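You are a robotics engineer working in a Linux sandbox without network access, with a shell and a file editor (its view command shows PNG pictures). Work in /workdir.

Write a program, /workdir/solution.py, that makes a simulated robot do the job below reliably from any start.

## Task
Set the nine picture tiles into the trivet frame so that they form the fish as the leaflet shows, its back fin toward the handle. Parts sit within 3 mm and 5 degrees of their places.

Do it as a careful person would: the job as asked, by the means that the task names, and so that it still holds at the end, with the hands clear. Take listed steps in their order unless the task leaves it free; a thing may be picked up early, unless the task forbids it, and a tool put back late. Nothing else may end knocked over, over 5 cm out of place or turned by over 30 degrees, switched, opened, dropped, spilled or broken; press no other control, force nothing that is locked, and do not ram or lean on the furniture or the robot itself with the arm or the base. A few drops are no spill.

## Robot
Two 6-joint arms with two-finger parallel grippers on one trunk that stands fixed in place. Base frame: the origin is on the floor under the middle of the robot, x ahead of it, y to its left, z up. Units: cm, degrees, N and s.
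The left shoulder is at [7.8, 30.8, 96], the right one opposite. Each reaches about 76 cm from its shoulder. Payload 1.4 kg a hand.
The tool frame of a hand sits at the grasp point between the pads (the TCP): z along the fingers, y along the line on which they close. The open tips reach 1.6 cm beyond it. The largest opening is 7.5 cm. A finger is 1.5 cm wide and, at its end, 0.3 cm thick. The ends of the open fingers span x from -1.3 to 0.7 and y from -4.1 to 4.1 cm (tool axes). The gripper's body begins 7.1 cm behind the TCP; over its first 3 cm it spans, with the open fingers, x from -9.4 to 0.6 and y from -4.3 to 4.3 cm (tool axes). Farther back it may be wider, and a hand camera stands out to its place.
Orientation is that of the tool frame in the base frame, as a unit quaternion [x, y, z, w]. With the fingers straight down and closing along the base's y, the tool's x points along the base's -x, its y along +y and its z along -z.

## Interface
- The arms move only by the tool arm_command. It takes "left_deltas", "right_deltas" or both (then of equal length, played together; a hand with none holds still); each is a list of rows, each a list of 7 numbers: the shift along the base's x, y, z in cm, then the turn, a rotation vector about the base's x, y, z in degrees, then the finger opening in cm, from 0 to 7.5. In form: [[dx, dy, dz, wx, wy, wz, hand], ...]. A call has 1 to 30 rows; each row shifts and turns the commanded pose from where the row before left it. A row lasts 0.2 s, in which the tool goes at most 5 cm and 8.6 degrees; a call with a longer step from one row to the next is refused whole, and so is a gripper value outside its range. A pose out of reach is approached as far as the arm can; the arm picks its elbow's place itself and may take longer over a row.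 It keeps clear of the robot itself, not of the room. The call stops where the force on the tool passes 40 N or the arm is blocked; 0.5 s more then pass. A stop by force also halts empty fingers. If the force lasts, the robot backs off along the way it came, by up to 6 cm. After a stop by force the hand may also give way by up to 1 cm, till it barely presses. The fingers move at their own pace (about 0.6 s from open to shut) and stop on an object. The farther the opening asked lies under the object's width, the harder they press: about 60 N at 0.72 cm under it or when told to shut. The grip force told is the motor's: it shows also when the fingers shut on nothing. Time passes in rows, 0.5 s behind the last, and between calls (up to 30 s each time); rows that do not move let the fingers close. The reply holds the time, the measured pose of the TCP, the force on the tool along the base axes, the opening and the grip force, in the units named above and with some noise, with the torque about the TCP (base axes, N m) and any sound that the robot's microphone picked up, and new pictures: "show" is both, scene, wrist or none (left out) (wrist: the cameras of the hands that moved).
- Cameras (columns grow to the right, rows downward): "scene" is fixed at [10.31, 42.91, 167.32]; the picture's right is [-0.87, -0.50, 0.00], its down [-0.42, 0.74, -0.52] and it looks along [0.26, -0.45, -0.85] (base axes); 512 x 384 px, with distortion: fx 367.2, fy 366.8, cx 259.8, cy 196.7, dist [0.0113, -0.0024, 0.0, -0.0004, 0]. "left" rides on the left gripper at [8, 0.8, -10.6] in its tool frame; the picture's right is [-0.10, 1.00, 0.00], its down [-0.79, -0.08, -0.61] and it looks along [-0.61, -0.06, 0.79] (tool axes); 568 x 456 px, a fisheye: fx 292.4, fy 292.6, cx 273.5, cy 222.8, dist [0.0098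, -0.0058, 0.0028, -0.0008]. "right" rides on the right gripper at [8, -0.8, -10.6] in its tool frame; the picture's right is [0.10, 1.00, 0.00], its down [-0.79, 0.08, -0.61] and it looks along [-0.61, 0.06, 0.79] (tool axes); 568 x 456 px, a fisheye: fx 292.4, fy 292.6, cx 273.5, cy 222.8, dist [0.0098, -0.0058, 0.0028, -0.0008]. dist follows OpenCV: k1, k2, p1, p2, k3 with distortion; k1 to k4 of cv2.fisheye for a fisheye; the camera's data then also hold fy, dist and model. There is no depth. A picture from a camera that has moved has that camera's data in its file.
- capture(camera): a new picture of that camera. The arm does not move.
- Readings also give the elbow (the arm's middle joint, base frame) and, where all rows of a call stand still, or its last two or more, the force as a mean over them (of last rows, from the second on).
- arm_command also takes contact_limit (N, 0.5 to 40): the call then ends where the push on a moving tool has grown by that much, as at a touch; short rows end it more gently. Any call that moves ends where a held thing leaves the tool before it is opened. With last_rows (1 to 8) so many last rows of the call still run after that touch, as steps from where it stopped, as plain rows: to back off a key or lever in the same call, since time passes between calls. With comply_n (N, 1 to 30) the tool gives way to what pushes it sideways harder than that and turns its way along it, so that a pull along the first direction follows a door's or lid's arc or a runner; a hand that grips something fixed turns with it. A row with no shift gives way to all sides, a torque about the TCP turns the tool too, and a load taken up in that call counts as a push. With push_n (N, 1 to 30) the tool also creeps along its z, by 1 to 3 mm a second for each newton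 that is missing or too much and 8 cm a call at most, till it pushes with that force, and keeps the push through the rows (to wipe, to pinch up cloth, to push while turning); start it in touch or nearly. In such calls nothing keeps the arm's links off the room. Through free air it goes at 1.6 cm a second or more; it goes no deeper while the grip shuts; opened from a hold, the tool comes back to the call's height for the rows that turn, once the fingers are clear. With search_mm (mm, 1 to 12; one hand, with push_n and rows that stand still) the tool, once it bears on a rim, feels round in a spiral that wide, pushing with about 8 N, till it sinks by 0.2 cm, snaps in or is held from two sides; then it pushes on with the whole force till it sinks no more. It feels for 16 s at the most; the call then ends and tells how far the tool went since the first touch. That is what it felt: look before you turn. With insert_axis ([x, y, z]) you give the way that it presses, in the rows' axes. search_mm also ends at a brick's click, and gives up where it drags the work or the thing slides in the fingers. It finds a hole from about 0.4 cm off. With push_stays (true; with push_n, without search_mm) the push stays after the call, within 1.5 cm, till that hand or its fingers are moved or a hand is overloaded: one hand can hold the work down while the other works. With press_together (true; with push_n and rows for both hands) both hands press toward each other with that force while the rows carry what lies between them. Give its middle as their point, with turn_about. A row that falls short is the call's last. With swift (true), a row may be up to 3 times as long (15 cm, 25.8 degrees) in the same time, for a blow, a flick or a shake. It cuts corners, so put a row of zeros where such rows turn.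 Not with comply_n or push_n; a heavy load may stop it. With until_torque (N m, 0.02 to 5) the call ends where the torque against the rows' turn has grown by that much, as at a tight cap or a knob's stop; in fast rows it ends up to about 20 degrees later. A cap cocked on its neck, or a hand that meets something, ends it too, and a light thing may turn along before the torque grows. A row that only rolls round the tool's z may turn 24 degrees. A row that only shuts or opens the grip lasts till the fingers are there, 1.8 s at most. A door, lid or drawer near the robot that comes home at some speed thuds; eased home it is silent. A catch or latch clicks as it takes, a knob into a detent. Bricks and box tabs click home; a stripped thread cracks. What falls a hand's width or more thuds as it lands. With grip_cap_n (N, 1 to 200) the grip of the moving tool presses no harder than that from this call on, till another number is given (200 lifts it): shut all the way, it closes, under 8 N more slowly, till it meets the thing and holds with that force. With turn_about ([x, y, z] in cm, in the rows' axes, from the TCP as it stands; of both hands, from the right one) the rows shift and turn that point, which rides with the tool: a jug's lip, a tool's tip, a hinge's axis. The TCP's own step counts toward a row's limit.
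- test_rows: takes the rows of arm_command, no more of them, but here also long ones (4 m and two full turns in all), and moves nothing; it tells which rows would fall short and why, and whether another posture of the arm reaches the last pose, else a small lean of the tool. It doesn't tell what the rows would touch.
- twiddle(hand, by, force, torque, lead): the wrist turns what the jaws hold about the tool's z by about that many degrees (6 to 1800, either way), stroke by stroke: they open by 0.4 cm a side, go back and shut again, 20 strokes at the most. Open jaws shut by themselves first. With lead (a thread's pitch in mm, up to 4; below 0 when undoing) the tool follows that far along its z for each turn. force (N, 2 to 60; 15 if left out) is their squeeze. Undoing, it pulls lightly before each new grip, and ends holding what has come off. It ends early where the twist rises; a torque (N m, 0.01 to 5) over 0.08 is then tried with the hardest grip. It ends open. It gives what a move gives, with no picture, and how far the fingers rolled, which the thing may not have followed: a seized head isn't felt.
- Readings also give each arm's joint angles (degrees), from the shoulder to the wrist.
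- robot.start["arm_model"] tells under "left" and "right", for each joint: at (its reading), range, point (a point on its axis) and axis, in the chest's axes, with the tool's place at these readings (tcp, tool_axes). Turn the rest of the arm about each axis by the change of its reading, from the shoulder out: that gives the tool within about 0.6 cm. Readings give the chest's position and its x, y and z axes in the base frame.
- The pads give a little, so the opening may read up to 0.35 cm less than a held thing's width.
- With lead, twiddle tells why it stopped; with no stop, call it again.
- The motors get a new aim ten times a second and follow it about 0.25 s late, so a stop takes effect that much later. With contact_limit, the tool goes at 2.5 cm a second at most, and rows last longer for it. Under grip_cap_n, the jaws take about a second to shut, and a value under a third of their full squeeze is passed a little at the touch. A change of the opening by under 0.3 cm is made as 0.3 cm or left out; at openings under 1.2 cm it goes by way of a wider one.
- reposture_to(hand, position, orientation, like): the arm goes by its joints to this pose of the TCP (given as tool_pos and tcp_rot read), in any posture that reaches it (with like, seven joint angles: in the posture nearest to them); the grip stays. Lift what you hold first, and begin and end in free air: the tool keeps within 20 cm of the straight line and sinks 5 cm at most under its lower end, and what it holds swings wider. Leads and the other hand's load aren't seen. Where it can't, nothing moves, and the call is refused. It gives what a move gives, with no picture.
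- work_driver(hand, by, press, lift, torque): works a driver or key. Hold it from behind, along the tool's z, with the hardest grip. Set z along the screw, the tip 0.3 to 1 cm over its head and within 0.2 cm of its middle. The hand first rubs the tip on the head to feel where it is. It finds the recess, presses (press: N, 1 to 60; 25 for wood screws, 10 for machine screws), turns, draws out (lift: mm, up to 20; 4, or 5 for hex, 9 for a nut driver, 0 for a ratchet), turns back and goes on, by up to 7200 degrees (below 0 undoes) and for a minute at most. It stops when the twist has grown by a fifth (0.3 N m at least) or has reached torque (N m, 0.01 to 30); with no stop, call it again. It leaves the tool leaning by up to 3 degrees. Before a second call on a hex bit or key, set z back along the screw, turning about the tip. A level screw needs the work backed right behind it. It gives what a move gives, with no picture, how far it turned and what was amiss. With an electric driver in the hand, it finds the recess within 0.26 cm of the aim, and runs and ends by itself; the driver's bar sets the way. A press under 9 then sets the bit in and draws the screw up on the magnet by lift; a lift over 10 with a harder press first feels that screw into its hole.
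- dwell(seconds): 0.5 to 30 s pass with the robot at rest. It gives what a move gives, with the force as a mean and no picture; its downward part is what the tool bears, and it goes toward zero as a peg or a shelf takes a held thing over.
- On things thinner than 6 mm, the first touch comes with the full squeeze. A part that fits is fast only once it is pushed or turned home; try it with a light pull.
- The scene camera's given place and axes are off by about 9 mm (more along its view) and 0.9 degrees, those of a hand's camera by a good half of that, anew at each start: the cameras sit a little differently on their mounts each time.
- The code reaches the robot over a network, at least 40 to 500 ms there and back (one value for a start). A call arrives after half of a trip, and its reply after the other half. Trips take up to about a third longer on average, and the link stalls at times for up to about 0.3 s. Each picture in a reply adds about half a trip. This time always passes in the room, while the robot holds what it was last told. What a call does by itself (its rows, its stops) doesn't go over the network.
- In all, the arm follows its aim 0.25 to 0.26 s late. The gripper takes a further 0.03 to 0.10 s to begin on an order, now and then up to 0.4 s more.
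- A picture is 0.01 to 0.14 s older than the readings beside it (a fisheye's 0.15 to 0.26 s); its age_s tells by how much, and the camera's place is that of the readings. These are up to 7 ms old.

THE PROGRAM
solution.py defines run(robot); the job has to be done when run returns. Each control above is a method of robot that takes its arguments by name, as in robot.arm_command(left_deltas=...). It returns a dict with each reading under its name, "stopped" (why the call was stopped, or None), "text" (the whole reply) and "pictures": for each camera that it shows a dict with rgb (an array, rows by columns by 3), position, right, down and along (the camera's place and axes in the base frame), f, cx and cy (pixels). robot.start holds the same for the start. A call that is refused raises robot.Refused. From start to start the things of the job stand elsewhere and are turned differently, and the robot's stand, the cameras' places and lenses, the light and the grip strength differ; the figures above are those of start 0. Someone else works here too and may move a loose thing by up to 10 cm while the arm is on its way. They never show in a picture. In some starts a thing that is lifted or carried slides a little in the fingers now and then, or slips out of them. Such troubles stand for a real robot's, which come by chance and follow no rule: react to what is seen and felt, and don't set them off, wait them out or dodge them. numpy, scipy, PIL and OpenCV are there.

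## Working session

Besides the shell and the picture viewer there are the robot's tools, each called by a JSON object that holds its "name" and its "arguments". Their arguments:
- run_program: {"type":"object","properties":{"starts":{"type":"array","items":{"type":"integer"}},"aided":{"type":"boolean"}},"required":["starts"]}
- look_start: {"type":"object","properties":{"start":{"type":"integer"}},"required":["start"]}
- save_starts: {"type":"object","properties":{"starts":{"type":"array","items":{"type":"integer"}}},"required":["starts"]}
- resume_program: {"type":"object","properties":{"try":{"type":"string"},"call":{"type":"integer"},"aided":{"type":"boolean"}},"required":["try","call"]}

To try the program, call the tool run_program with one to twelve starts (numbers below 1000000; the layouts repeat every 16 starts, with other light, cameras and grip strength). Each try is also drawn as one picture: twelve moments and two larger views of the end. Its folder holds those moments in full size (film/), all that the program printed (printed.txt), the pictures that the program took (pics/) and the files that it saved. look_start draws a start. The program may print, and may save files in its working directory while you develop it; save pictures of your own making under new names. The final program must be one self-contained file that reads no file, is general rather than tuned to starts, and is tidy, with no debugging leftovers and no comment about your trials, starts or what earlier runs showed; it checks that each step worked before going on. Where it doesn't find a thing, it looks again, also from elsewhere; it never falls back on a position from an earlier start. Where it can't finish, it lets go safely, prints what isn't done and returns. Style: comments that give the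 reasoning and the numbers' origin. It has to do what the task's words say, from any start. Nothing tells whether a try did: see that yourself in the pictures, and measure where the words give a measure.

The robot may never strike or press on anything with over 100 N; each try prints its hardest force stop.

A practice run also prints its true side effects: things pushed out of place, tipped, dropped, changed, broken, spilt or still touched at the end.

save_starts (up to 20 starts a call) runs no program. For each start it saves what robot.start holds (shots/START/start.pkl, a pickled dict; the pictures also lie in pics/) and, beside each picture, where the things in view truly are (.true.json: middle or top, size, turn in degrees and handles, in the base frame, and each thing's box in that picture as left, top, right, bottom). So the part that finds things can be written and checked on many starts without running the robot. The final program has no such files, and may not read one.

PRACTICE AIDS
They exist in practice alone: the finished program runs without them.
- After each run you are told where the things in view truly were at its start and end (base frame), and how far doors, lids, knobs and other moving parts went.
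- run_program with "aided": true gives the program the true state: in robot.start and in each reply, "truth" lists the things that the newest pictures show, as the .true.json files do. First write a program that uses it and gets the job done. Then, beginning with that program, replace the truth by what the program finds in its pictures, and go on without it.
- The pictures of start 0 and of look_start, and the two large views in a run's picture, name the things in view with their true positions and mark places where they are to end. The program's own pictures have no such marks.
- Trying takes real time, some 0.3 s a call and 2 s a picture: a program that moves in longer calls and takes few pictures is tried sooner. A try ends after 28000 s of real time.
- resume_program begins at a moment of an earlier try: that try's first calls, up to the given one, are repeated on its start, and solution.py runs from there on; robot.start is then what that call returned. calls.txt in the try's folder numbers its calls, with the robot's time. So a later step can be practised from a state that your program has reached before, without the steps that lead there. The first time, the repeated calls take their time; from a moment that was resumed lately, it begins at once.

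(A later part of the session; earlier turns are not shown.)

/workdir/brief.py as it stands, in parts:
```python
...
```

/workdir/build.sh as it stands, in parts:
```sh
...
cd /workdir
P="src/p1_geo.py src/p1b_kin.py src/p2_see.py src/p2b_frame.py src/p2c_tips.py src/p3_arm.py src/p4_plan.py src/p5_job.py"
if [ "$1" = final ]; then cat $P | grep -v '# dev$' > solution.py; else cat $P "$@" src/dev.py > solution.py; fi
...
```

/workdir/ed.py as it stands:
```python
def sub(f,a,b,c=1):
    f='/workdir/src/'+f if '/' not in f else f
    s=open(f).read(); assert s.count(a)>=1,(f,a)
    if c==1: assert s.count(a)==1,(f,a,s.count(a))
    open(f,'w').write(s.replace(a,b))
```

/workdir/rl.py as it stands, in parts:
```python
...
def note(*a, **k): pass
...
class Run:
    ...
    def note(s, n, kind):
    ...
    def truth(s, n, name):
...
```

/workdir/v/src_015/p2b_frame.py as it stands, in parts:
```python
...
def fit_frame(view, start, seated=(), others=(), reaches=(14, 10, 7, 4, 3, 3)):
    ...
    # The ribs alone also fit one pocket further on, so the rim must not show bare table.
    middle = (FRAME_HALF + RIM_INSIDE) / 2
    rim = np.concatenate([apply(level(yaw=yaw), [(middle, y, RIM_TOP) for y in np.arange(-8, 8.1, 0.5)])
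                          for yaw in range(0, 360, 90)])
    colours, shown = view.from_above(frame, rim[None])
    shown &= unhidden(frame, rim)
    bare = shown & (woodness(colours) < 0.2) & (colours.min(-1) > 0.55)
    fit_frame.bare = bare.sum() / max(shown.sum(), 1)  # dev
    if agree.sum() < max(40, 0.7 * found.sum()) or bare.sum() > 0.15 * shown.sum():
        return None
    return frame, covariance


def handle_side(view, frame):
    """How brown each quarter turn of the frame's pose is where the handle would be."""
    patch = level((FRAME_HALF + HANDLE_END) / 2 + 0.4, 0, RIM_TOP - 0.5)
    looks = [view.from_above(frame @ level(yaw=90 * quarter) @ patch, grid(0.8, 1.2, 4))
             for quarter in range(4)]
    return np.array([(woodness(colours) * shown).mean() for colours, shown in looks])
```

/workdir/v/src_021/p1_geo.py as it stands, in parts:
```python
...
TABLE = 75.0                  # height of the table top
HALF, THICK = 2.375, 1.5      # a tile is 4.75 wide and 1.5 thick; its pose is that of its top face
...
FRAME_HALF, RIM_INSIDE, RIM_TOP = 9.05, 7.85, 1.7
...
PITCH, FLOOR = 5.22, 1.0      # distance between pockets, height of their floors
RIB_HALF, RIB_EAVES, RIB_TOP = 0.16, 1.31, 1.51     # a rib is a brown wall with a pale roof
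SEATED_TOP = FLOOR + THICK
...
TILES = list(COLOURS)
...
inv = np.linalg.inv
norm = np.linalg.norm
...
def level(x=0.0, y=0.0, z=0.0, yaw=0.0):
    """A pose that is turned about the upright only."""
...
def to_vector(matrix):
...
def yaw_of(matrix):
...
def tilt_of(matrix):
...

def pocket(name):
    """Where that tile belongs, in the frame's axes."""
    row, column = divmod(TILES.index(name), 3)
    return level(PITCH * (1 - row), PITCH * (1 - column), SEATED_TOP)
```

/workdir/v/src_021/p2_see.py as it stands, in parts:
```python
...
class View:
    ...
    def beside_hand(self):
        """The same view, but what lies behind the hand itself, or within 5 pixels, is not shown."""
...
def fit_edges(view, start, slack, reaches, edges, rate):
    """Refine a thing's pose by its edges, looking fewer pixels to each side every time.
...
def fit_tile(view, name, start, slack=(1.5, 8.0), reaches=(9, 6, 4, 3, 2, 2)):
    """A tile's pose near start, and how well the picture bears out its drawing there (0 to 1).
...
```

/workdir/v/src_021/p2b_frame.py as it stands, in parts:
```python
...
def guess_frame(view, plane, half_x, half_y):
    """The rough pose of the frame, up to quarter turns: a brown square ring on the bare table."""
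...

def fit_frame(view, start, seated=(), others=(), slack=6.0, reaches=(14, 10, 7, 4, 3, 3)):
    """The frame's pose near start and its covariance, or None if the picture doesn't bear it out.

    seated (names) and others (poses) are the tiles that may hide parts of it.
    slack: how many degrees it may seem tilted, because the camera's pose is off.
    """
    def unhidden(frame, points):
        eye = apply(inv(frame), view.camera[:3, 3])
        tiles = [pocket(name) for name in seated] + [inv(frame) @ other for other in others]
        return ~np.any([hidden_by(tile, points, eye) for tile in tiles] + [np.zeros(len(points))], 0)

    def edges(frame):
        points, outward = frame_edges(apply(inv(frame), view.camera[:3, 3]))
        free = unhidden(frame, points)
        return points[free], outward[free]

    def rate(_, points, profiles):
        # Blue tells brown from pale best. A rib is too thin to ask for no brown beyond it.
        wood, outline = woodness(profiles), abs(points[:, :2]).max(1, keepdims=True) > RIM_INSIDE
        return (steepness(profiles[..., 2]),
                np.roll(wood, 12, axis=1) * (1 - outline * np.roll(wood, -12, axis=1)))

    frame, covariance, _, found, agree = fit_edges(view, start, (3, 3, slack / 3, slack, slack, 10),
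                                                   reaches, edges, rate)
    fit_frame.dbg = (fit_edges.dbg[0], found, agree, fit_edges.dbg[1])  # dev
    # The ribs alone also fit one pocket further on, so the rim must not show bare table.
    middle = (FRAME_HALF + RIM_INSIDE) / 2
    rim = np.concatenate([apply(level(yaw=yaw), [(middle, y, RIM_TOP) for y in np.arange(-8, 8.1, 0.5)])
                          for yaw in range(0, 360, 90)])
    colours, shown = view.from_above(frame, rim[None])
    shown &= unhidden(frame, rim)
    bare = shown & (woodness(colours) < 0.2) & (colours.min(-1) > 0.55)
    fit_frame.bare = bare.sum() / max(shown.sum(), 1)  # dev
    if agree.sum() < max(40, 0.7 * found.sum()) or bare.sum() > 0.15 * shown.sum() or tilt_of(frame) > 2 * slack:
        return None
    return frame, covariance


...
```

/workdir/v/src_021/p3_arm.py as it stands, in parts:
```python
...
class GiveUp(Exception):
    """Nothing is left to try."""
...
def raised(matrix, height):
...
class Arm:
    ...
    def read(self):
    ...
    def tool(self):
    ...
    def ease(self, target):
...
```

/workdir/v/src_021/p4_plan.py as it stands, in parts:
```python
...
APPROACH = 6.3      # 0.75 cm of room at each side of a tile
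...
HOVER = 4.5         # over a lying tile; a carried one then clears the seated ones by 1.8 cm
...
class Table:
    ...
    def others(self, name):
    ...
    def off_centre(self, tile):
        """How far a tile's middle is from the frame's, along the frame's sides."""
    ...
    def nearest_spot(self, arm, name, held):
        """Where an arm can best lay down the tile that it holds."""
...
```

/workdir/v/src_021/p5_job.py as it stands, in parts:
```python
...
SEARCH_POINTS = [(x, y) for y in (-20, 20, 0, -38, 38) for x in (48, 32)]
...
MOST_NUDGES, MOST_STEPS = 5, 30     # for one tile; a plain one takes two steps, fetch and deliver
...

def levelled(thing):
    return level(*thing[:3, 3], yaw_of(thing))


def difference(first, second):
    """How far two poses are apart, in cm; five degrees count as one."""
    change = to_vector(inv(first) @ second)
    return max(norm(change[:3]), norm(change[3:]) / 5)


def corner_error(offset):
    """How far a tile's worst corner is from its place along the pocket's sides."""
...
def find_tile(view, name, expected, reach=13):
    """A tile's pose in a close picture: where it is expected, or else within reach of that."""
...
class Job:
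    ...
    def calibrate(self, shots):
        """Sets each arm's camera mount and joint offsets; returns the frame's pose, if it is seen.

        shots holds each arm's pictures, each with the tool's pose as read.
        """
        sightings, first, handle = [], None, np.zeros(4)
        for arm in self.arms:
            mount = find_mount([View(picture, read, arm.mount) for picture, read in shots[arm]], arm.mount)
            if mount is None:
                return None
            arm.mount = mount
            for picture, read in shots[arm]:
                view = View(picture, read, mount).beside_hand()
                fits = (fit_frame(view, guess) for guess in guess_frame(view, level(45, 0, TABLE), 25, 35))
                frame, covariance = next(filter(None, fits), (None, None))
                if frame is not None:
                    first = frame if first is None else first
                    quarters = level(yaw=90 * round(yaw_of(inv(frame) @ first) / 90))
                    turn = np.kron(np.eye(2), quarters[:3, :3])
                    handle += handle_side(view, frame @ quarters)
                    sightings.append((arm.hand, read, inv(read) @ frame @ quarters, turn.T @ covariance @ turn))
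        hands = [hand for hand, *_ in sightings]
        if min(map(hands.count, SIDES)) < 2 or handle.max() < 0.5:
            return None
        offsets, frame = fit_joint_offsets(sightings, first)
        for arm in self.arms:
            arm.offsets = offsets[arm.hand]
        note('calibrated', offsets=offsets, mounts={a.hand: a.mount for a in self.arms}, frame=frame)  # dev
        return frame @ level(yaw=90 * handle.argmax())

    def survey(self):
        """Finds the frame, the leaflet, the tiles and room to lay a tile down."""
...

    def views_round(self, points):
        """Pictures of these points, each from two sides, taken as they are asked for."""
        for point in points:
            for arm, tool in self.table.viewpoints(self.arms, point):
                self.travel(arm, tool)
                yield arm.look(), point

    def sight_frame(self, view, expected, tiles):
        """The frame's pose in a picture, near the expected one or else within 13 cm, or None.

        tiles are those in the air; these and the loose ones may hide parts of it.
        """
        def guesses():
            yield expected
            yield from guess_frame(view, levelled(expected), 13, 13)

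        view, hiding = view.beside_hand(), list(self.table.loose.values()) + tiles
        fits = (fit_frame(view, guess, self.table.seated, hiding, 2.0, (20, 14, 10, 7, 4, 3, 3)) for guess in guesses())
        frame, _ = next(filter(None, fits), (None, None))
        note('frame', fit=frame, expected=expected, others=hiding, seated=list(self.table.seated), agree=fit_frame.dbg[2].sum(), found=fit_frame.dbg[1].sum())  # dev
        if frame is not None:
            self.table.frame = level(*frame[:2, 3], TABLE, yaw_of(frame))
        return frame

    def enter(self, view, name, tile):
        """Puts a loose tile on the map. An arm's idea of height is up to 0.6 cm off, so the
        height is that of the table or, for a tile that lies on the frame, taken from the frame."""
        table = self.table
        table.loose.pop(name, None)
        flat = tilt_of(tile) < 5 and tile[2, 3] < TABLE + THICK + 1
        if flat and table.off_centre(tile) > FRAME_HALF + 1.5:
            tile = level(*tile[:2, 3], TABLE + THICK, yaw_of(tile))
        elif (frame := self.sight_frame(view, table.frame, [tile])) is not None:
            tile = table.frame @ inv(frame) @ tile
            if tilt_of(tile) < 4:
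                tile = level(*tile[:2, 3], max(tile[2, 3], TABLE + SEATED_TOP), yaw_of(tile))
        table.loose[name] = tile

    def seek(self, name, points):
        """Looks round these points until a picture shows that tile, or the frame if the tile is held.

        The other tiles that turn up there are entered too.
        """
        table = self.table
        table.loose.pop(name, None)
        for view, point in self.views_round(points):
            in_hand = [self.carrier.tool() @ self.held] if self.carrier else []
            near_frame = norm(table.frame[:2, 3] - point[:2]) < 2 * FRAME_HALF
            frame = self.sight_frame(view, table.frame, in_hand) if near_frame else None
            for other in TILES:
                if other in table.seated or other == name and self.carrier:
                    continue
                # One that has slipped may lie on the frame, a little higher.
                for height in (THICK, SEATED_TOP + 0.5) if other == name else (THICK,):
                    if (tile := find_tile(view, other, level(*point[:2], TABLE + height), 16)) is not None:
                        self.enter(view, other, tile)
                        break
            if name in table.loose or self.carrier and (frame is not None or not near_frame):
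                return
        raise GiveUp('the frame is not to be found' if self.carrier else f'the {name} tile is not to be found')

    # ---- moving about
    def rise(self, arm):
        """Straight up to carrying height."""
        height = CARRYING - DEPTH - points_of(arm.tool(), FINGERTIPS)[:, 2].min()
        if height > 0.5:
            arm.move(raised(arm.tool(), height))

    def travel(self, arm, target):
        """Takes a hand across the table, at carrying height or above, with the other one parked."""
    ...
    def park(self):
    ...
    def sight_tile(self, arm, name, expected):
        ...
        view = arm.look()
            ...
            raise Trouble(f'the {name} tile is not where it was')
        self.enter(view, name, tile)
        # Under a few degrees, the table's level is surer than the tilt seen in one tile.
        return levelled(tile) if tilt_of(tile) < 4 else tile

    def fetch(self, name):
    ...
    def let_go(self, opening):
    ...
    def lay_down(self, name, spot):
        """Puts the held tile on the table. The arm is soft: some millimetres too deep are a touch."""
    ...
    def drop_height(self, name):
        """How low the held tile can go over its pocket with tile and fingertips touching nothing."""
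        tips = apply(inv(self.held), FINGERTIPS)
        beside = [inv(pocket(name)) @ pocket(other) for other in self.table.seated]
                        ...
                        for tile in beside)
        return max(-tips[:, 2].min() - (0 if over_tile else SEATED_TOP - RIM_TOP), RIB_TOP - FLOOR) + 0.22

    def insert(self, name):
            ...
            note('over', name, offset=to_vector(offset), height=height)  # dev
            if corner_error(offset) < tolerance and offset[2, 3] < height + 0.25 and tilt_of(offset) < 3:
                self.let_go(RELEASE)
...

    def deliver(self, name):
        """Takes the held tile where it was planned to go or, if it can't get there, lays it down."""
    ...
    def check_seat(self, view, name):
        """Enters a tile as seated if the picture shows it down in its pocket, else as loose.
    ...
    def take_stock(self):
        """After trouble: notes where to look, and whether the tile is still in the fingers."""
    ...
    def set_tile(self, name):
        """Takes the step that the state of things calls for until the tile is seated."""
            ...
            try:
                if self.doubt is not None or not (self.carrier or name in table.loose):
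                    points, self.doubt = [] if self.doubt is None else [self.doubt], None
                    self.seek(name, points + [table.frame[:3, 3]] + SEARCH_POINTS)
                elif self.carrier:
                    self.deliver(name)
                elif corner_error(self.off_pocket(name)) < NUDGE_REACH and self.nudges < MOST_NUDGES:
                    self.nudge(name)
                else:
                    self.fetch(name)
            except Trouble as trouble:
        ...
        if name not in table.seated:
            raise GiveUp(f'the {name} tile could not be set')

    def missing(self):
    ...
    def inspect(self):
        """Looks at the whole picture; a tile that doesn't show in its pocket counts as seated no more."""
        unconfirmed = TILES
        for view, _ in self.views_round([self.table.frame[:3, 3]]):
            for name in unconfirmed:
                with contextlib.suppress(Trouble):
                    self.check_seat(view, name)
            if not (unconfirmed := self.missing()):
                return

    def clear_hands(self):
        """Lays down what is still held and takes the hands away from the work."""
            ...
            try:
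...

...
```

```bash
cd /workdir && python - <<'E'
from ed import sub
sub('p2b_frame.py','''def fit_frame(view, start, seated=(), others=(), slack=6.0, reaches=(14, 10, 7, 4, 3, 3)):
    """The frame's pose near start and its covariance, or None if the picture doesn't bear it out.

    seated (names) and others (poses) are the tiles that may hide parts of it.
    slack: how many degrees it may seem tilted, because the camera's pose is off.
    """
''','''# How far a first guess at the frame may be off, as slack and reaches for fit_edges: before the
# arm's offsets are known, afterwards, and when seated tiles show where it is.
UNCALIBRATED = (3, 3, 2, 6, 6, 10), (14, 10, 7, 4, 3, 3)
CALIBRATED = (3, 3, 0.7, 2, 2, 10), (20, 14, 10, 7, 4, 3, 3)
ANCHORED = (0.2, 0.2, 0.2, 2, 2, 2), (10, 7, 4, 3, 3)


def fit_frame(view, start, slack, reaches, seated=(), others=()):
    """The frame's pose near start and its covariance, or None if the picture doesn't bear it out.

    seated (names) and others (poses) are the tiles that may hide parts of it.
    """
''')
sub('p2b_frame.py','''    frame, covariance, _, found, agree = fit_edges(view, start, (3, 3, slack / 3, slack, slack, 10),
                                                   reaches, edges, rate)
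''','''    frame, covariance, _, found, agree = fit_edges(view, start, slack, reaches, edges, rate)
''')
sub('p2b_frame.py','''    if agree.sum() < max(40, 0.7 * found.sum()) or bare.sum() > 0.15 * shown.sum() or tilt_of(frame) > 2 * slack:
        return None
    return frame, covariance
''','''    if agree.sum() < max(40, 0.7 * found.sum()) or bare.sum() > 0.15 * shown.sum():
        return None
    return (frame, covariance) if tilt_of(frame) < 2 * slack[3] else None


def find_frame(view, expected, seated, others):
    """The frame's pose in a close picture, near the expected one or else within 13 cm, or None."""
    def shifts():
        for name in reversed(seated):
            home = expected @ pocket(name)
            tile, match = fit_tile(view, name, home, (1.0, 2.0), (20, 14, 9, 6, 4, 3, 2))
            if match > 0.7:
                yield (tile - home)[:3, 3]

    def guesses():
        # Of a frame that is nearly full, too few edges show to give its distance. Its tiles do.
        if len(seated) > 2 and (anchors := list(itertools.islice(shifts(), 3))):
            yield level(*np.median(anchors, 0)) @ expected, *ANCHORED
        find_frame.anchored = False  # dev
        yield expected, *CALIBRATED
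        for guess in guess_frame(free, levelled(expected), 13, 13):
            yield guess, *CALIBRATED

    find_frame.anchored = True  # dev
    free = view.beside_hand()
    fits = (fit_frame(free, *guess, seated, others) for guess in guesses())
    return next(filter(None, fits), (None, None))[0]
''')
sub('p5_job.py','''fits = (fit_frame(view, guess) for guess in guess_frame(view, level(45, 0, TABLE), 25, 35))''','''fits = (fit_frame(view, guess, *UNCALIBRATED)
                        for guess in guess_frame(view, level(45, 0, TABLE), 25, 35))''')
s=open('src/p5_job.py').read()
a=s.index('    def sight_frame('); b=s.index('    def views_round(')
a=s.index('    def sight_frame('); b=s.index("        note('frame', fit=frame")
s=s[:a]+'''    def sight_frame(self, view, expected, tiles):
        """The frame's pose in a picture, which also goes on the map, or None.

        tiles are those that are not on the map; they may hide parts of it.
        """
        hiding = list(self.table.loose.values()) + tiles
        frame = find_frame(view, expected, self.table.seated, hiding)
'''+s[b:]
a=s.index('def levelled('); b=s.index('def difference(')
lev=s[a:b]; s=s[:a]+s[b:]
a=s.index('    def enter('); b=s.index('    # ---- moving about')
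s=s[:a]+'''    def enter(self, view, name, tile):
        """Puts a loose tile on the map; returns its pose in the picture, levelled if it lies level.

        An arm's idea of height is up to 0.6 cm off. So on the map the height is the table's or,
        for a tile that lies on the frame, is taken from the frame.
        """
        table = self.table
        table.loose.pop(name, None)
        # The tilt is seen to 5 degrees at worst. Leaning on the rim or on a tile makes 13 or more.
        if table.off_centre(tile) > FRAME_HALF + 1.5 and tilt_of(tile) < 9 and tile[2, 3] < TABLE + THICK + 1.3:
            table.loose[name] = level(*tile[:2, 3], TABLE + THICK, yaw_of(tile))
            return levelled(tile)
        frame = self.sight_frame(view, table.frame, [tile])
        mapped = tile if frame is None else table.frame @ inv(frame) @ tile
        if tilt_of(mapped) > 4:
            table.loose[name] = mapped
            return tile
        table.loose[name] = level(*mapped[:2, 3], max(mapped[2, 3], TABLE + SEATED_TOP), yaw_of(mapped))
        return levelled(tile)

    def seek(self, name, points):
        """Looks round these points until that tile is found, and the frame too if it should be in sight.

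        The other tiles that turn up there are entered as well.
        """
        table = self.table
        table.loose.pop(name, None)
        for view, point in self.views_round(points):
            far_from_frame = norm(table.frame[:2, 3] - point[:2]) > 2 * FRAME_HALF
            frame_known = far_from_frame or self.sight_frame(view, table.frame, []) is not None
            for other in self.missing():
                # One that has slipped may lie on the frame, a little higher.
                for height in (THICK, SEATED_TOP + 0.5) if other == name else (THICK,):
                    if (tile := find_tile(view, other, level(*point[:2], TABLE + height), 16)) is not None:
                        self.enter(view, other, tile)
                        break
            if name in table.loose and frame_known:
                return
        raise GiveUp(f'the {name} tile is not to be found')

'''+s[b:]
open('src/p5_job.py','w').write(s)
sub('p1_geo.py','def pocket(name):',lev+'def pocket(name):')
sub('p5_job.py','''        self.enter(view, name, tile)
        # Under a few degrees, the table's level is surer than the tilt seen in one tile.
        return levelled(tile) if tilt_of(tile) < 4 else tile
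''','''        return self.enter(view, name, tile)
''')
sub('p5_job.py','''                if self.doubt is not None or not (self.carrier or name in table.loose):
                    points, self.doubt = [] if self.doubt is None else [self.doubt], None
                    self.seek(name, points + [table.frame[:3, 3]] + SEARCH_POINTS)
                elif self.carrier:
                    self.deliver(name)
''','''                if self.carrier:
                    self.deliver(name)
                elif self.doubt is not None or name not in table.loose:
                    points, self.doubt = [] if self.doubt is None else [self.doubt], None
                    self.seek(name, points + [table.frame[:3, 3]] + SEARCH_POINTS)
''')
E
cat > t28.py <<'E'
# refit the frame at every close view with the present code
from rl import *
import sys
for d in sys.argv[1:]:
    R=Run(d); D=[]; un=[]
    for n,c in R.caps.items():
        x=R.note(n,'frame')
        if x and len(x['seated'])>2:
            v=R.view(n); r=find_frame(v,x['expected'],x['seated'],x['others'])
            if not find_frame.anchored: un.append(n)
            ch=None if r is None or x['fit'] is None else to_vector(inv(x['fit'])@r)
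            if ch is None or norm(ch[:3])>0.06: print(d[5:],n,'old',None if x['fit'] is None else to_vector(x['fit']),'new',None if r is None else to_vector(r),fit_frame.dbg[2].sum(),fit_frame.dbg[1].sum())
            else: D.append(ch)
    print(len(D),np.std(D,0),'unanchored',un)
E
export OMP_NUM_THREADS=1 OPENBLAS_NUM_THREADS=1; (python t28.py runs/021_start0 runs/021_start8 runs/017_start3 > v/o1.txt & python t28.py runs/021_start13 runs/020_start6 runs/014_start1 > v/o2.txt; wait); cat v/o1.txt v/o2.txt | cut -c1-190
```

```text
021_start0 437 old [46.46 -6.58 76.93  0.08  0.58 -0.5 ] new [46.02 -8.18 75.76 -1.55 -0.17  0.04] 97 97
021_start0 444 old None new None 0 0
021_start0 447 old None new None 0 0
021_start0 451 old None new None 0 0
31 [0.   0.01 0.01 0.05 0.08 0.01] unanchored [444, 447, 451]
021_start8 369 old [52.49 -1.36 75.31 -0.52  0.2   1.08] new [52.44 -1.3  75.4  -0.17  0.27  1.11] 164 182
021_start8 397 old [52.66 -1.46 75.58  1.05 -1.12  0.4 ] new [52.65 -1.35 75.5   0.27 -0.52  0.83] 75 86
021_start8 402 old [52.75 -1.38 75.33 -2.43  1.05  1.8 ] new [52.76 -1.39 75.4  -2.36  0.49  1.76] 79 95
31 [0.   0.01 0.01 0.03 0.06 0.02] unanchored [241, 263, 270, 277]
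017_start3 433 old None new [45.51 -2.25 75.8  -0.   -0.1   1.35] 123 128
017_start3 475 old [46.26 -2.4  75.9   0.22  0.21 -0.34] new [46.26 -2.46 75.89  0.79  0.34 -0.21] 139 150
017_start3 594 old [45.88 -2.37 75.72  0.75  0.29 -0.28] new [45.87 -2.36 75.79  0.24  0.21 -0.38] 122 122
017_start3 602 old [45.92 -2.4  75.64  1.54  0.42 -0.15] new [45.9  -2.4  75.79  0.4   0.22 -0.37] 123 123
017_start3 607 old [45.99 -2.37 75.65  1.35  0.29 -0.23] new [45.98 -2.37 75.72  0.85  0.21 -0.33] 121 121
017_start3 614 old [45.86 -2.12 75.73  0.9   0.2  -0.02] new [45.87 -2.13 75.66  1.45  0.29  0.08] 118 118
41 [0.   0.   0.01 0.04 0.08 0.02] unanchored []
36 [0.   0.   0.   0.02 0.04 0.01] unanchored []
32 [0.   0.   0.01 0.04 0.02 0.  ] unanchored [216, 274, 327, 333, 396, 401]
014_start1 272 old [40.86 -3.23 75.4   0.81  0.25 -0.7 ] new [40.86 -3.26 75.35  1.09 -0.23 -0.53] 157 161
014_start1 279 old [40.7  -3.22 75.42  0.41  0.79 -0.7 ] new [40.7  -3.28 75.32  0.93 -0.06 -0.39] 155 161
014_start1 287 old [40.73 -3.23 75.41  0.74  0.69 -0.77] new [40.73 -3.28 75.33  1.15 -0.   -0.52] 157 162
014_start1 310 old [40.87 -3.18 75.48  0.84  0.45 -0.69] new [40.88 -3.22 75.39  1.25 -0.23 -0.43] 153 161
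37 [0.   0.01 0.02 0.08 0.11 0.04] unanchored []
```

```bash
cd /workdir && python - <<'E'
from ed import sub
sub('p5_job.py','''        table.loose[name] = level(*mapped[:2, 3], max(mapped[2, 3], TABLE + SEATED_TOP), yaw_of(mapped))
''','''        lowest = TABLE + (SEATED_TOP if table.off_centre(mapped) < RIM_INSIDE else THICK)
        table.loose[name] = level(*mapped[:2, 3], max(mapped[2, 3], lowest), yaw_of(mapped))
''')
s=open('src/p5_job.py').read()
a=s.index('    def clear_hands(');
s=s[:a]+'''    def put_away(self, name):
        """Lays the tile down if it is still held. With nowhere to go, it is let go where it is."""
        for _ in range(5):
            try:
                if self.carrier:
                    self.lay_down(name, self.table.nearest_spot(self.carrier, name, self.held))
                return
            except Trouble as trouble:
                print(f'Laying the {name} tile down: {trouble}.')
                self.take_stock()
        if self.carrier:
            with contextlib.suppress(Trouble):
                self.carrier.ease(raised(self.carrier.tool(), -HOVER))
            self.let_go(APPROACH)

    def set_missing(self):
        """Sets the tiles in the leaflet's order. One that fails doesn't hold up the others."""
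        for name in self.missing():
            try:
                self.set_tile(name)
            except GiveUp as trouble:
                print(f'Leaving the {name} tile: {trouble}.')
                self.put_away(name)

    def clear_hands(self):
        for _ in range(3):
            try:
                return self.park()
            except Trouble as trouble:
                print(f'Clearing the hands: {trouble}.')


def run(robot):
    job = Job(robot)
    try:
        job.survey()
        job.set_missing()
        job.inspect()
        job.set_missing()
    except (Trouble, GiveUp) as trouble:
        print(f'Giving up: {trouble}.')
    job.clear_hands()
    print(f'Not set in the frame: {", ".join(job.missing())}.' if job.missing() else 'All nine tiles are seated.')
'''
open('src/p5_job.py','w').write(s)
sub('p5_job.py','''        unconfirmed = TILES
        for view, _ in self.views_round([self.table.frame[:3, 3]]):
            for name in unconfirmed:
                with contextlib.suppress(Trouble):
                    self.check_seat(view, name)
            if not (unconfirmed := self.missing()):
                return
''','''        unconfirmed = list(self.table.seated)
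        with contextlib.suppress(Trouble):
            for view, _ in self.views_round([self.table.frame[:3, 3]]):
                for name in unconfirmed:
                    with contextlib.suppress(Trouble):
                        self.check_seat(view, name)
                if not (unconfirmed := [name for name in unconfirmed if name not in self.table.seated]):
                    return
''')
sub('p5_job.py','''            raise GiveUp(f'the {name} tile could not be set')''','''            raise GiveUp(f'it is not seated after {MOST_STEPS} steps')''')
E
./build.sh
```

```text
1558 solution.py
```

{"name": "run_program", "arguments": {"starts": [21,23,25,26,27,28], "aided": true}}

```text
start 21: the program ran to its end; ended at 678 s after 415 calls; force stops 0; side effects: none; picture: runs/022_start21/film.png
truly, at the start (base frame, cm): teal picture tile middle [59.1, -26.3, 75.7], turned -43.0 degrees; yellow picture tile middle [56.1, 25.7, 75.7], turned -36.0 degrees; blue picture tile middle [44.4, 34.9, 75.7], turned -32.0 degrees; pink picture tile middle [38.8, -14.6, 75.7], turned 150.0 degrees; orange picture tile middle [31.1, 9.0, 75.7], turned -83.0 degrees; green picture tile middle [58.3, -18.0, 75.7], turned 112.0 degrees; purple picture tile middle [32.6, -4.3, 75.7], turned -88.0 degrees; red picture tile middle [48.0, 21.5, 75.7], turned 90.0 degrees; grey picture tile middle [44.5, -32.8, 75.7], turned -103.0 degrees; trivet frame middle [47.8, 2.0, 75.8], turned -90.0 degrees
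truly, at the end (base frame, cm): teal picture tile middle [51.3, 7.3, 76.7], turned -90.0 degrees; yellow picture tile middle [51.2, 2.0, 76.7], turned -90.0 degrees; blue picture tile middle [51.3, -3.2, 76.7], turned -90.0 degrees; pink picture tile middle [46.0, 7.2, 76.7], turned -90.0 degrees; orange picture tile middle [45.9, 2.0, 76.7], turned -90.0 degrees; green picture tile middle [46.0, -3.1, 76.7], turned -90.0 degrees; purple picture tile middle [40.8, 7.2, 76.7], turned -90.0 degrees; red picture tile middle [40.8, 2.1, 76.7], turned -90.0 degrees; grey picture tile middle [40.8, -3.1, 76.7], turned -90.0 degrees; mould yoke middle [41.5, 57.0, 77.3], turned 0.0 degrees; mould yoke middle [48.0, 57.0, 77.3], turned 0.0 degrees; plaster mould half middle [57.1, 57.0, 80.2], turned 90.0 degrees
truly, parts that move: spares box back clip turns from 0 (shut) to 120 (open) degrees: 0 at the start, 0 to 0 on the way, 0 at the end
All nine tiles are seated.

start 23: the program ran to its end; ended at 517 s after 428 calls; force stops 0; side effects: none; picture: runs/022_start23/film.png
truly, at the start (base frame, cm): teal picture tile middle [44.1, -41.4, 75.7], turned 89.0 degrees; yellow picture tile middle [56.9, 8.4, 75.7], turned -117.0 degrees; blue picture tile middle [43.0, 29.2, 75.7], turned -1.0 degrees; pink picture tile middle [32.7, -13.9, 75.7], turned -71.0 degrees; orange picture tile middle [35.9, 14.5, 75.7], turned 87.0 degrees; green picture tile middle [54.7, -28.8, 75.7], turned 68.0 degrees; purple picture tile middle [36.4, 7.0, 75.7], turned 150.0 degrees; red picture tile middle [45.9, 13.1, 75.7], turned -134.0 degrees; grey picture tile middle [42.7, -26.9, 75.7], turned 104.0 degrees; trivet frame middle [47.8, -8.0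, 75.8], turned -90.0 degrees; mould yoke middle [41.5, 47.0, 77.3], turned 0.0 degrees; mould yoke middle [48.0, 47.0, 77.3], turned 0.0 degrees
truly, at the end (base frame, cm): teal picture tile middle [51.7, -2.8, 76.7], turned -91.0 degrees; yellow picture tile middle [51.5, -8.0, 76.7], turned -90.0 degrees; blue picture tile middle [51.4, -13.1, 76.7], turned -91.0 degrees; pink picture tile middle [46.5, -2.6, 76.7], turned -91.0 degrees; orange picture tile middle [46.3, -7.8, 76.7], turned -91.0 degrees; green picture tile middle [46.3, -13.0, 76.7], turned -91.0 degrees; purple picture tile middle [41.3, -2.5, 76.7], turned -91.0 degrees; red picture tile middle [41.2, -7.8, 76.7], turned -91.0 degrees; grey picture tile middle [41.0, -12.9, 76.7], turned -91.0 degrees; plaster mould half middle [57.1, 47.0, 80.2], turned 90.0 degrees
truly, parts that move: spares box back clip turns from 0 (shut) to 120 (open) degrees: 0 at the start, 0 to 0 on the way, 0 at the end
All nine tiles are seated.

start 25: the program ran to its end; ended at 739 s after 480 calls; force stops 0; side effects: none; picture: runs/022_start25/film.png
truly, at the start (base frame, cm): teal picture tile middle [41.4, -10.0, 75.7], turned -137.0 degrees; yellow picture tile middle [58.2, 22.3, 75.7], turned -7.0 degrees; blue picture tile middle [42.0, 23.0, 75.7], turned -111.0 degrees; pink picture tile middle [53.7, -12.5, 75.7], turned 115.0 degrees; orange picture tile middle [58.7, 32.3, 75.7], turned -42.0 degrees; green picture tile middle [62.6, -21.8, 75.7], turned 166.0 degrees; purple picture tile middle [39.2, -18.4, 75.7], turned 17.0 degrees; red picture tile middle [33.5, 27.1, 75.7], turned -10.0 degrees; grey picture tile middle [52.6, -26.1, 75.7], turned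 54.0 degrees; trivet frame middle [47.8, 7.0, 75.8], turned -90.0 degrees
truly, at the end (base frame, cm): teal picture tile middle [51.4, 12.4, 76.7], turned -90.0 degrees; yellow picture tile middle [51.5, 7.2, 76.7], turned -90.0 degrees; blue picture tile middle [51.5, 1.9, 76.7], turned -90.0 degrees; pink picture tile middle [46.2, 12.4, 76.7], turned -90.0 degrees; orange picture tile middle [46.2, 7.1, 76.7], turned -90.0 degrees; green picture tile middle [46.3, 1.9, 76.7], turned -90.0 degrees; purple picture tile middle [41.0, 12.4, 76.7], turned -90.0 degrees; red picture tile middle [41.0, 7.2, 76.7], turned -90.0 degrees; grey picture tile middle [41.0, 1.9, 76.7], turned -90.0 degrees; mould yoke middle [41.5, 62.0, 77.3], turned 0.0 degrees; mould yoke middle [48.0, 62.0, 77.3], turned 0.0 degrees; plaster mould half middle [57.1, 62.0, 80.2], turned 90.0 degrees; clamp bar middle [34.0, 80.0, 75.8], turned -90.0 degrees
truly, parts that move: spares box back clip turns from 0 (shut) to 120 (open) degrees: 0 at the start, 0 to 0 on the way, 0 at the end
All nine tiles are seated.

start 26: the program ran to its end; ended at 482 s after 386 calls; force stops 0; side effects: none; picture: runs/022_start26/film.png
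truly, at the start (base frame, cm): teal picture tile middle [42.6, -25.3, 75.7], turned 96.0 degrees; yellow picture tile middle [52.5, 18.6, 75.7], turned 52.0 degrees; blue picture tile middle [41.5, 22.1, 75.7], turned -173.0 degrees; pink picture tile middle [43.8, -40.0, 75.7], turned 179.0 degrees; orange picture tile middle [51.7, 5.9, 75.7], turned 12.0 degrees; green picture tile middle [49.5, -24.5, 75.7], turned 88.0 degrees; purple picture tile middle [29.5, -22.5, 75.7], turned 23.0 degrees; red picture tile middle [35.3, 12.3, 75.7], turned 19.0 degrees; grey picture tile middle [29.8, -37.2, 75.7], turned -73.0 degrees; trivet frame middle [42.8, -8.0, 75.8], turned -90.0 degrees; leaflet middle [70.4, -12.9, 88.3], turned -90.0 degrees
truly, at the end (base frame, cm): teal picture tile middle [46.2, -2.8, 76.7], turned -90.0 degrees; yellow picture tile middle [46.2, -7.9, 76.7], turned -90.0 degrees; blue picture tile middle [46.1, -13.2, 76.7], turned -90.0 degrees; pink picture tile middle [41.0, -2.8, 76.7], turned -90.0 degrees; orange picture tile middle [41.1, -7.9, 76.7], turned -90.0 degrees; green picture tile middle [41.0, -13.2, 76.7], turned -90.0 degrees; purple picture tile middle [35.8, -2.7, 76.7], turned -91.0 degrees; red picture tile middle [35.8, -7.8, 76.7], turned -90.0 degrees; grey picture tile middle [35.8, -13.0, 76.7], turned -90.0 degrees
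truly, parts that move: spares box back clip turns from 0 (shut) to 120 (open) degrees: 0 at the start, 0 to 0 on the way, 0 at the end
All nine tiles are seated.

start 27: the program ran to its end; ended at 680 s after 412 calls; force stops 0; side effects: none; picture: runs/022_start27/film.png
truly, at the start (base frame, cm): teal picture tile middle [31.6, -25.5, 75.7], turned -97.0 degrees; yellow picture tile middle [54.8, 24.4, 75.7], turned 135.0 degrees; blue picture tile middle [33.2, 45.4, 75.7], turned -97.0 degrees; pink picture tile middle [52.5, -17.2, 75.7], turned -102.0 degrees; orange picture tile middle [42.3, 27.1, 75.7], turned 159.0 degrees; green picture tile middle [53.2, -9.5, 75.7], turned 29.0 degrees; purple picture tile middle [34.6, -10.8, 75.7], turned 72.0 degrees; red picture tile middle [29.3, 23.0, 75.7], turned -25.0 degrees; grey picture tile middle [39.3, -24.9, 75.7], turned 109.0 degrees; trivet frame middle [42.8, 7.0, 75.8], turned -90.0 degrees
truly, at the end (base frame, cm): teal picture tile middle [46.6, 12.3, 76.7], turned -91.0 degrees; yellow picture tile middle [46.5, 7.1, 76.7], turned -91.0 degrees; blue picture tile middle [46.4, 1.8, 76.7], turned -91.0 degrees; pink picture tile middle [41.5, 12.4, 76.7], turned -91.0 degrees; orange picture tile middle [41.3, 7.1, 76.7], turned -91.0 degrees; green picture tile middle [41.2, 1.9, 76.7], turned -91.0 degrees; purple picture tile middle [36.2, 12.5, 76.7], turned -91.0 degrees; red picture tile middle [36.1, 7.3, 76.7], turned -91.0 degrees; grey picture tile middle [36.1, 2.0, 76.7], turned -91.0 degrees; mould yoke middle [36.5, 62.0, 77.3], turned 0.0 degrees; mould yoke middle [43.0, 62.0, 77.3], turned 0.0 degrees; plaster mould half middle [52.1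, 62.0, 80.2], turned 90.0 degrees
truly, parts that move: spares box back clip turns from 0 (shut) to 120 (open) degrees: 0 at the start, 0 to 0 on the way, 0 at the end
All nine tiles are seated.

start 28: the program ran to its end; ended at 529 s after 423 calls; force stops 0; side effects: none; picture: runs/022_start28/film.png
truly, at the start (base frame, cm): teal picture tile middle [45.1, -22.8, 75.7], turned -154.0 degrees; yellow picture tile middle [54.1, 15.8, 75.7], turned 137.0 degrees; blue picture tile middle [45.7, 24.3, 75.7], turned 44.0 degrees; pink picture tile middle [36.4, -20.8, 75.7], turned -24.0 degrees; orange picture tile middle [45.9, 11.6, 75.7], turned 74.0 degrees; green picture tile middle [54.8, -23.1, 75.7], turned 69.0 degrees; purple picture tile middle [26.5, -9.0, 75.7], turned -138.0 degrees; red picture tile middle [36.5, 12.7, 75.7], turned 62.0 degrees; grey picture tile middle [48.7, -30.8, 75.7], turned -85.0 degrees; trivet frame middle [42.8, -3.0, 75.8], turned -90.0 degrees; leaflet middle [69.5, -3.2, 88.3], turned -91.0 degrees
truly, at the end (base frame, cm): teal picture tile middle [46.6, 2.3, 76.7], turned -90.0 degrees; yellow picture tile middle [46.6, -2.9, 76.7], turned -90.0 degrees; blue picture tile middle [46.5, -8.1, 76.7], turned -90.0 degrees; pink picture tile middle [41.4, 2.3, 76.7], turned -91.0 degrees; orange picture tile middle [41.4, -2.9, 76.7], turned -90.0 degrees; green picture tile middle [41.3, -8.1, 76.7], turned -90.0 degrees; purple picture tile middle [36.2, 2.3, 76.7], turned -90.0 degrees; red picture tile middle [36.1, -2.8, 76.7], turned -90.0 degrees; grey picture tile middle [36.2, -8.0, 76.7], turned -91.0 degrees
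truly, parts that move: spares box back clip turns from 0 (shut) to 120 (open) degrees: 0 at the start, 0 to 0 on the way, 0 at the end
All nine tiles are seated.
```

```bash
cd /workdir && export OMP_NUM_THREADS=1 OPENBLAS_NUM_THREADS=1; cat > t34.py <<'E'
# when does the frame move
from rl import *
import sys
for d in sys.argv[1:]:
    R=Run(d); last=None; prev=None
    for n,c in R.caps.items():
        f=R.truth(n,'frame')
        kinds=[x['kind']+':'+x['name'] for x in c['notes'] if x['kind'] in('over','placed','nudge','plan')]
        ov=R.note(n,'over')
        if f:
            p=np.r_[f['centre'][:2],f['yaw']]
            if last is not None and (p!=last).any(): print(d[5:],n,c['hand'],p-last,kinds,'' if not ov else (ov['offset'],round(ov['height'],2)),'| before',prev)
            last=p
        prev=None if not ov else (ov['offset'],round(ov['height'],2))
E
python t34.py runs/022_start2[3578] | cut -c1-250; for s in 21 23 25 26 27 28; do python brief.py runs/022_start$s | grep -v "True\|plan"; done; python t25.py runs/02[12]*
```

```text
022_start23 216 right [ 0.2  0.  -1. ] ['placed:pink', 'plan:orange']  | before (array([ 0.07, -0.1 ,  0.88, -0.14, -0.  ,  0.02]), np.float64(0.94))
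022_start23 346 right [0.1 0.  0. ] ['placed:purple', 'plan:red']  | before (array([-0.09, -0.01,  0.66, -0.16, -0.11, -0.18]), np.float64(0.92))
022_start23 381 left [0.  0.1 0. ] ['placed:red', 'plan:grey']  | before (array([-0.06,  0.1 ,  0.77,  0.08,  0.04,  0.12]), np.float64(0.97))
022_start23 424 right [0.1 0.  0. ] ['placed:grey']  | before (array([-0.01,  0.06,  0.72,  0.19, -0.16, -0.13]), np.float64(0.76))
022_start25 259 left [0.1 0.  0. ] ['placed:orange', 'plan:green']  | before (array([ 0.06,  0.05,  0.96, -0.16, -0.01,  0.12]), np.float64(1.0))
022_start25 401 left [0.  0.1 0. ] ['placed:red', 'plan:grey']  | before (array([-0.06,  0.02,  0.8 ,  0.2 ,  0.53, -0.46]), np.float64(0.93))
022_start25 474 right [0.1 0.  0. ] ['placed:grey']  | before (array([ 0.05, -0.01,  0.75, -0.67,  0.02,  0.64]), 0.73)
022_start27 163 left [0.  0.1 0. ] ['placed:blue', 'plan:pink']  | before (array([ 0.01, -0.09,  0.53, -0.05, -0.12,  0.17]), 0.73)
022_start27 199 right [ 0.2  0.  -1. ] ['placed:pink', 'plan:orange']  | before (array([ 0.09, -0.02,  0.84, -0.06,  0.21,  0.16]), np.float64(0.96))
022_start27 342 left [0.1 0.  0. ] ['placed:purple', 'plan:red']  | before (array([-0.05,  0.03,  0.51, -0.74, -0.88,  0.8 ]), np.float64(0.82))
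022_start28 255 left [0.3 0.  0. ] ['placed:orange', 'plan:green']  | before (array([ 0.06, -0.02,  0.94,  0.07,  0.06,  0.23]), np.float64(1.08))
022_start28 383 left [0.1 0.  0. ] ['placed:red', 'plan:grey']  | before (array([ 0.03, -0.04,  0.85, -0.11,  0.08,  0.11]), np.float64(0.9))
022_start28 416 right [0.  0.1 0. ] ['placed:grey']  | before (array([-0.01, -0.05,  0.81,  0.29, -0.28, -0.23]), np.float64(0.91))
162   tile pink 0.92 [  32.7  -15.3   76.5 -120.     1. ] true ([32.2, -15.4, 75.7], 239.0, 0)
219   tile orange 0.87 [ 36.6  15.8  77.2 177.9   1.7] true ([35.9, 14.5, 75.7], 177.0, 0)
323   tile purple 0.96 [ 33.2 -19.4  77.4  44.4   1.1] true ([33.1, -19.6, 75.7], 44.0, 0)
326   tile purple 0.94 [ 33.4 -19.6  77.5  44.5   0.8] true ([33.1, -19.6, 75.7], 44.0, 0)
81   tile yellow 0.93 [30.5  7.1 77.2 58.7  1.3] true ([29.6, 6.4, 75.7], 58.0, 0)
134   tile blue 0.99 [29.8 12.4 77.2 60.7  1.2] true ([29.0, 11.7, 75.7], 59.0, 0)
382   tile grey 0.89 [ 36.8 -12.7  77.7  -0.7   5.8] true ([35.8, -13.0, 76.7], 0.0, 0)
382 placed grey [ 0.07  0.23 -0.21 -0.3  -5.84 -1.07] False [ 0.04  0.25 24.28]
110   tile yellow 0.95 [45.8  8.3 81.   1.2  5. ] true ([46.2, 7.1, 79.9], 0.0, 5)
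272   tile green 0.91 [40.9  2.6 80.7  0.3  4.3] true ([41.2, 1.9, 79.6], -1.0, 5)
150   tile blue 0.96 [  28.6   14.2   77.5 -135.     2.6] true ([28.5, 14.0, 75.7], 226.0, 0)
419   tile grey 0.0 None true ([36.2, -8.0, 76.7], -1.0, 0)
021_start0 437 placed red true [ 0.02  0.   -0.01  0.  ] 0 seen [-0.4  -1.67 -1.3  -1.48 -1.63  0.59]
021_start0 481 placed yellow true [-0.02  0.   -0.01  0.  ] 0 seen [-0.22  0.02  0.36  0.37 -0.24  0.22]
021_start0 484 placed red true [ 0.02  0.   -0.01  0.  ] 0 seen [ 0.17 -0.55  1.03  0.79  0.62  0.07]
021_start13 433 over red true [0.32 0.   1.19 0.  ] 1 seen [0.11 0.13 1.21 0.41 0.19 0.43]
021_start8 397 over purple true [ 0.02 -0.32  1.19  0.  ] 0 seen [ 0.06 -0.03  0.94 -0.85  0.62  0.32]
021_start8 490 over grey true [ 0.11 -0.2   0.89  1.  ] 1 seen [-0.09 -0.07  0.83  0.31  0.41  0.34]
021_start8 497 placed teal true [-0.11 -0.06 -0.01  0.  ] 0 seen [ 0.08  0.22 -0.2  -0.31 -0.43 -0.27]
021_start8 497 placed pink true [ 0.01 -0.15 -0.01  0.  ] 0 seen [ 0.1   0.1  -0.15 -0.43 -0.9  -0.59]
021_start8 497 placed purple true [ 0.03 -0.04 -0.01  0.  ] 0 seen [ 0.03  0.25 -0.2  -0.5  -0.3  -0.17]
021_start8 497 placed red true [ 0.02 -0.02 -0.01  0.  ] 0 seen [ 0.04  0.3  -0.27 -0.49 -0.47 -0.45]
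021_start8 497 placed grey true [ 0.01 -0.   -0.01  0.  ] 0 seen [-0.06  0.21 -0.12 -1.22 -2.42 -1.22]
022_start21 414 placed yellow true [-0.02  0.   -0.01  0.  ] 0 seen [-0.35  0.21  0.35  0.5   0.5  -0.12]
022_start25 299 placed green true [ 0.1  -0.08 -0.01  0.  ] 0 seen [ 0.14 -0.53  0.28 -0.08 -0.56 -0.67]
022_start25 401 placed red true [ 0.02  0.1  -0.01 -1.  ] 0 seen [-0.19  0.05  0.18  0.36  1.15 -0.08]
022_start25 479 placed yellow true [ 0.08  0.1  -0.01  0.  ] 0 seen [-0.17  0.11  0.27  0.73  0.51  0.4 ]
022_start26 169 placed blue true [-0.12  0.02 -0.01  0.  ] 0 seen [-0.07 -0.19  0.25 -1.46 -0.44 -0.55]
022_start26 382 placed pink true [ 0.   -0.12 -0.01  0.  ] 0 seen [ 0.08  0.09 -0.21 -0.62 -0.91 -0.47]
022_start27 408 placed blue true [-0.03 -0.02 -0.01  0.  ] 0 seen [ 0.18 -0.08 -0.28 -1.14  0.34 -0.27]
022_start28 184 placed blue true [-0.02  0.02 -0.01  0.  ] 0 seen [-0.02 -0.22  0.28 -2.1   0.95  0.48]
022_start28 419 placed red true [-0.08  0.1  -0.01  0.  ] 0 seen [ 0.04 -0.15  0.36 -0.7  -1.16 -0.01]
over 134 mean [-0.01  0.01 -0.07  0.01  0.01 -0.11] std [0.07 0.07 0.07 0.48 0.42 0.38] max [0.21 0.29 0.37 2.   1.34 1.18]
placed 168 mean [-0.   -0.01  0.03 -0.25 -0.05 -0.04] std [0.09 0.17 0.18 0.95 0.97 0.43] max [0.42 1.67 1.29 5.72 5.84 1.28]
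```

```bash
cd /workdir && python - <<'E'
from ed import sub
sub('p5_job.py','''        """How low the held tile can go over its pocket with tile and fingertips touching nothing."""
''','''        """How low the held tile can go over its pocket and stay 0.2 cm above the ribs.

        The fingertips, whose ends are known less well, stay 0.45 cm above the rim or the seated
        tiles: else they would shove the frame as they open.
        """
''')
sub('p5_job.py','''        return max(-tips[:, 2].min() - (0 if over_tile else SEATED_TOP - RIM_TOP), RIB_TOP - FLOOR) + 0.22
''','''        below_tips = 0 if over_tile else RIM_TOP - SEATED_TOP
        return max(below_tips + 0.45 - tips[:, 2].min(), RIB_TOP - FLOOR + 0.2)
''')
sub('p5_job.py','''            if corner_error(offset) < tolerance and offset[2, 3] < height + 0.25 and tilt_of(offset) < 3:''','''            if corner_error(offset) < tolerance and abs(offset[2, 3] - height) < 0.25 and tilt_of(offset) < 3:''')
E
./build.sh
```

```text
1563 solution.py
```

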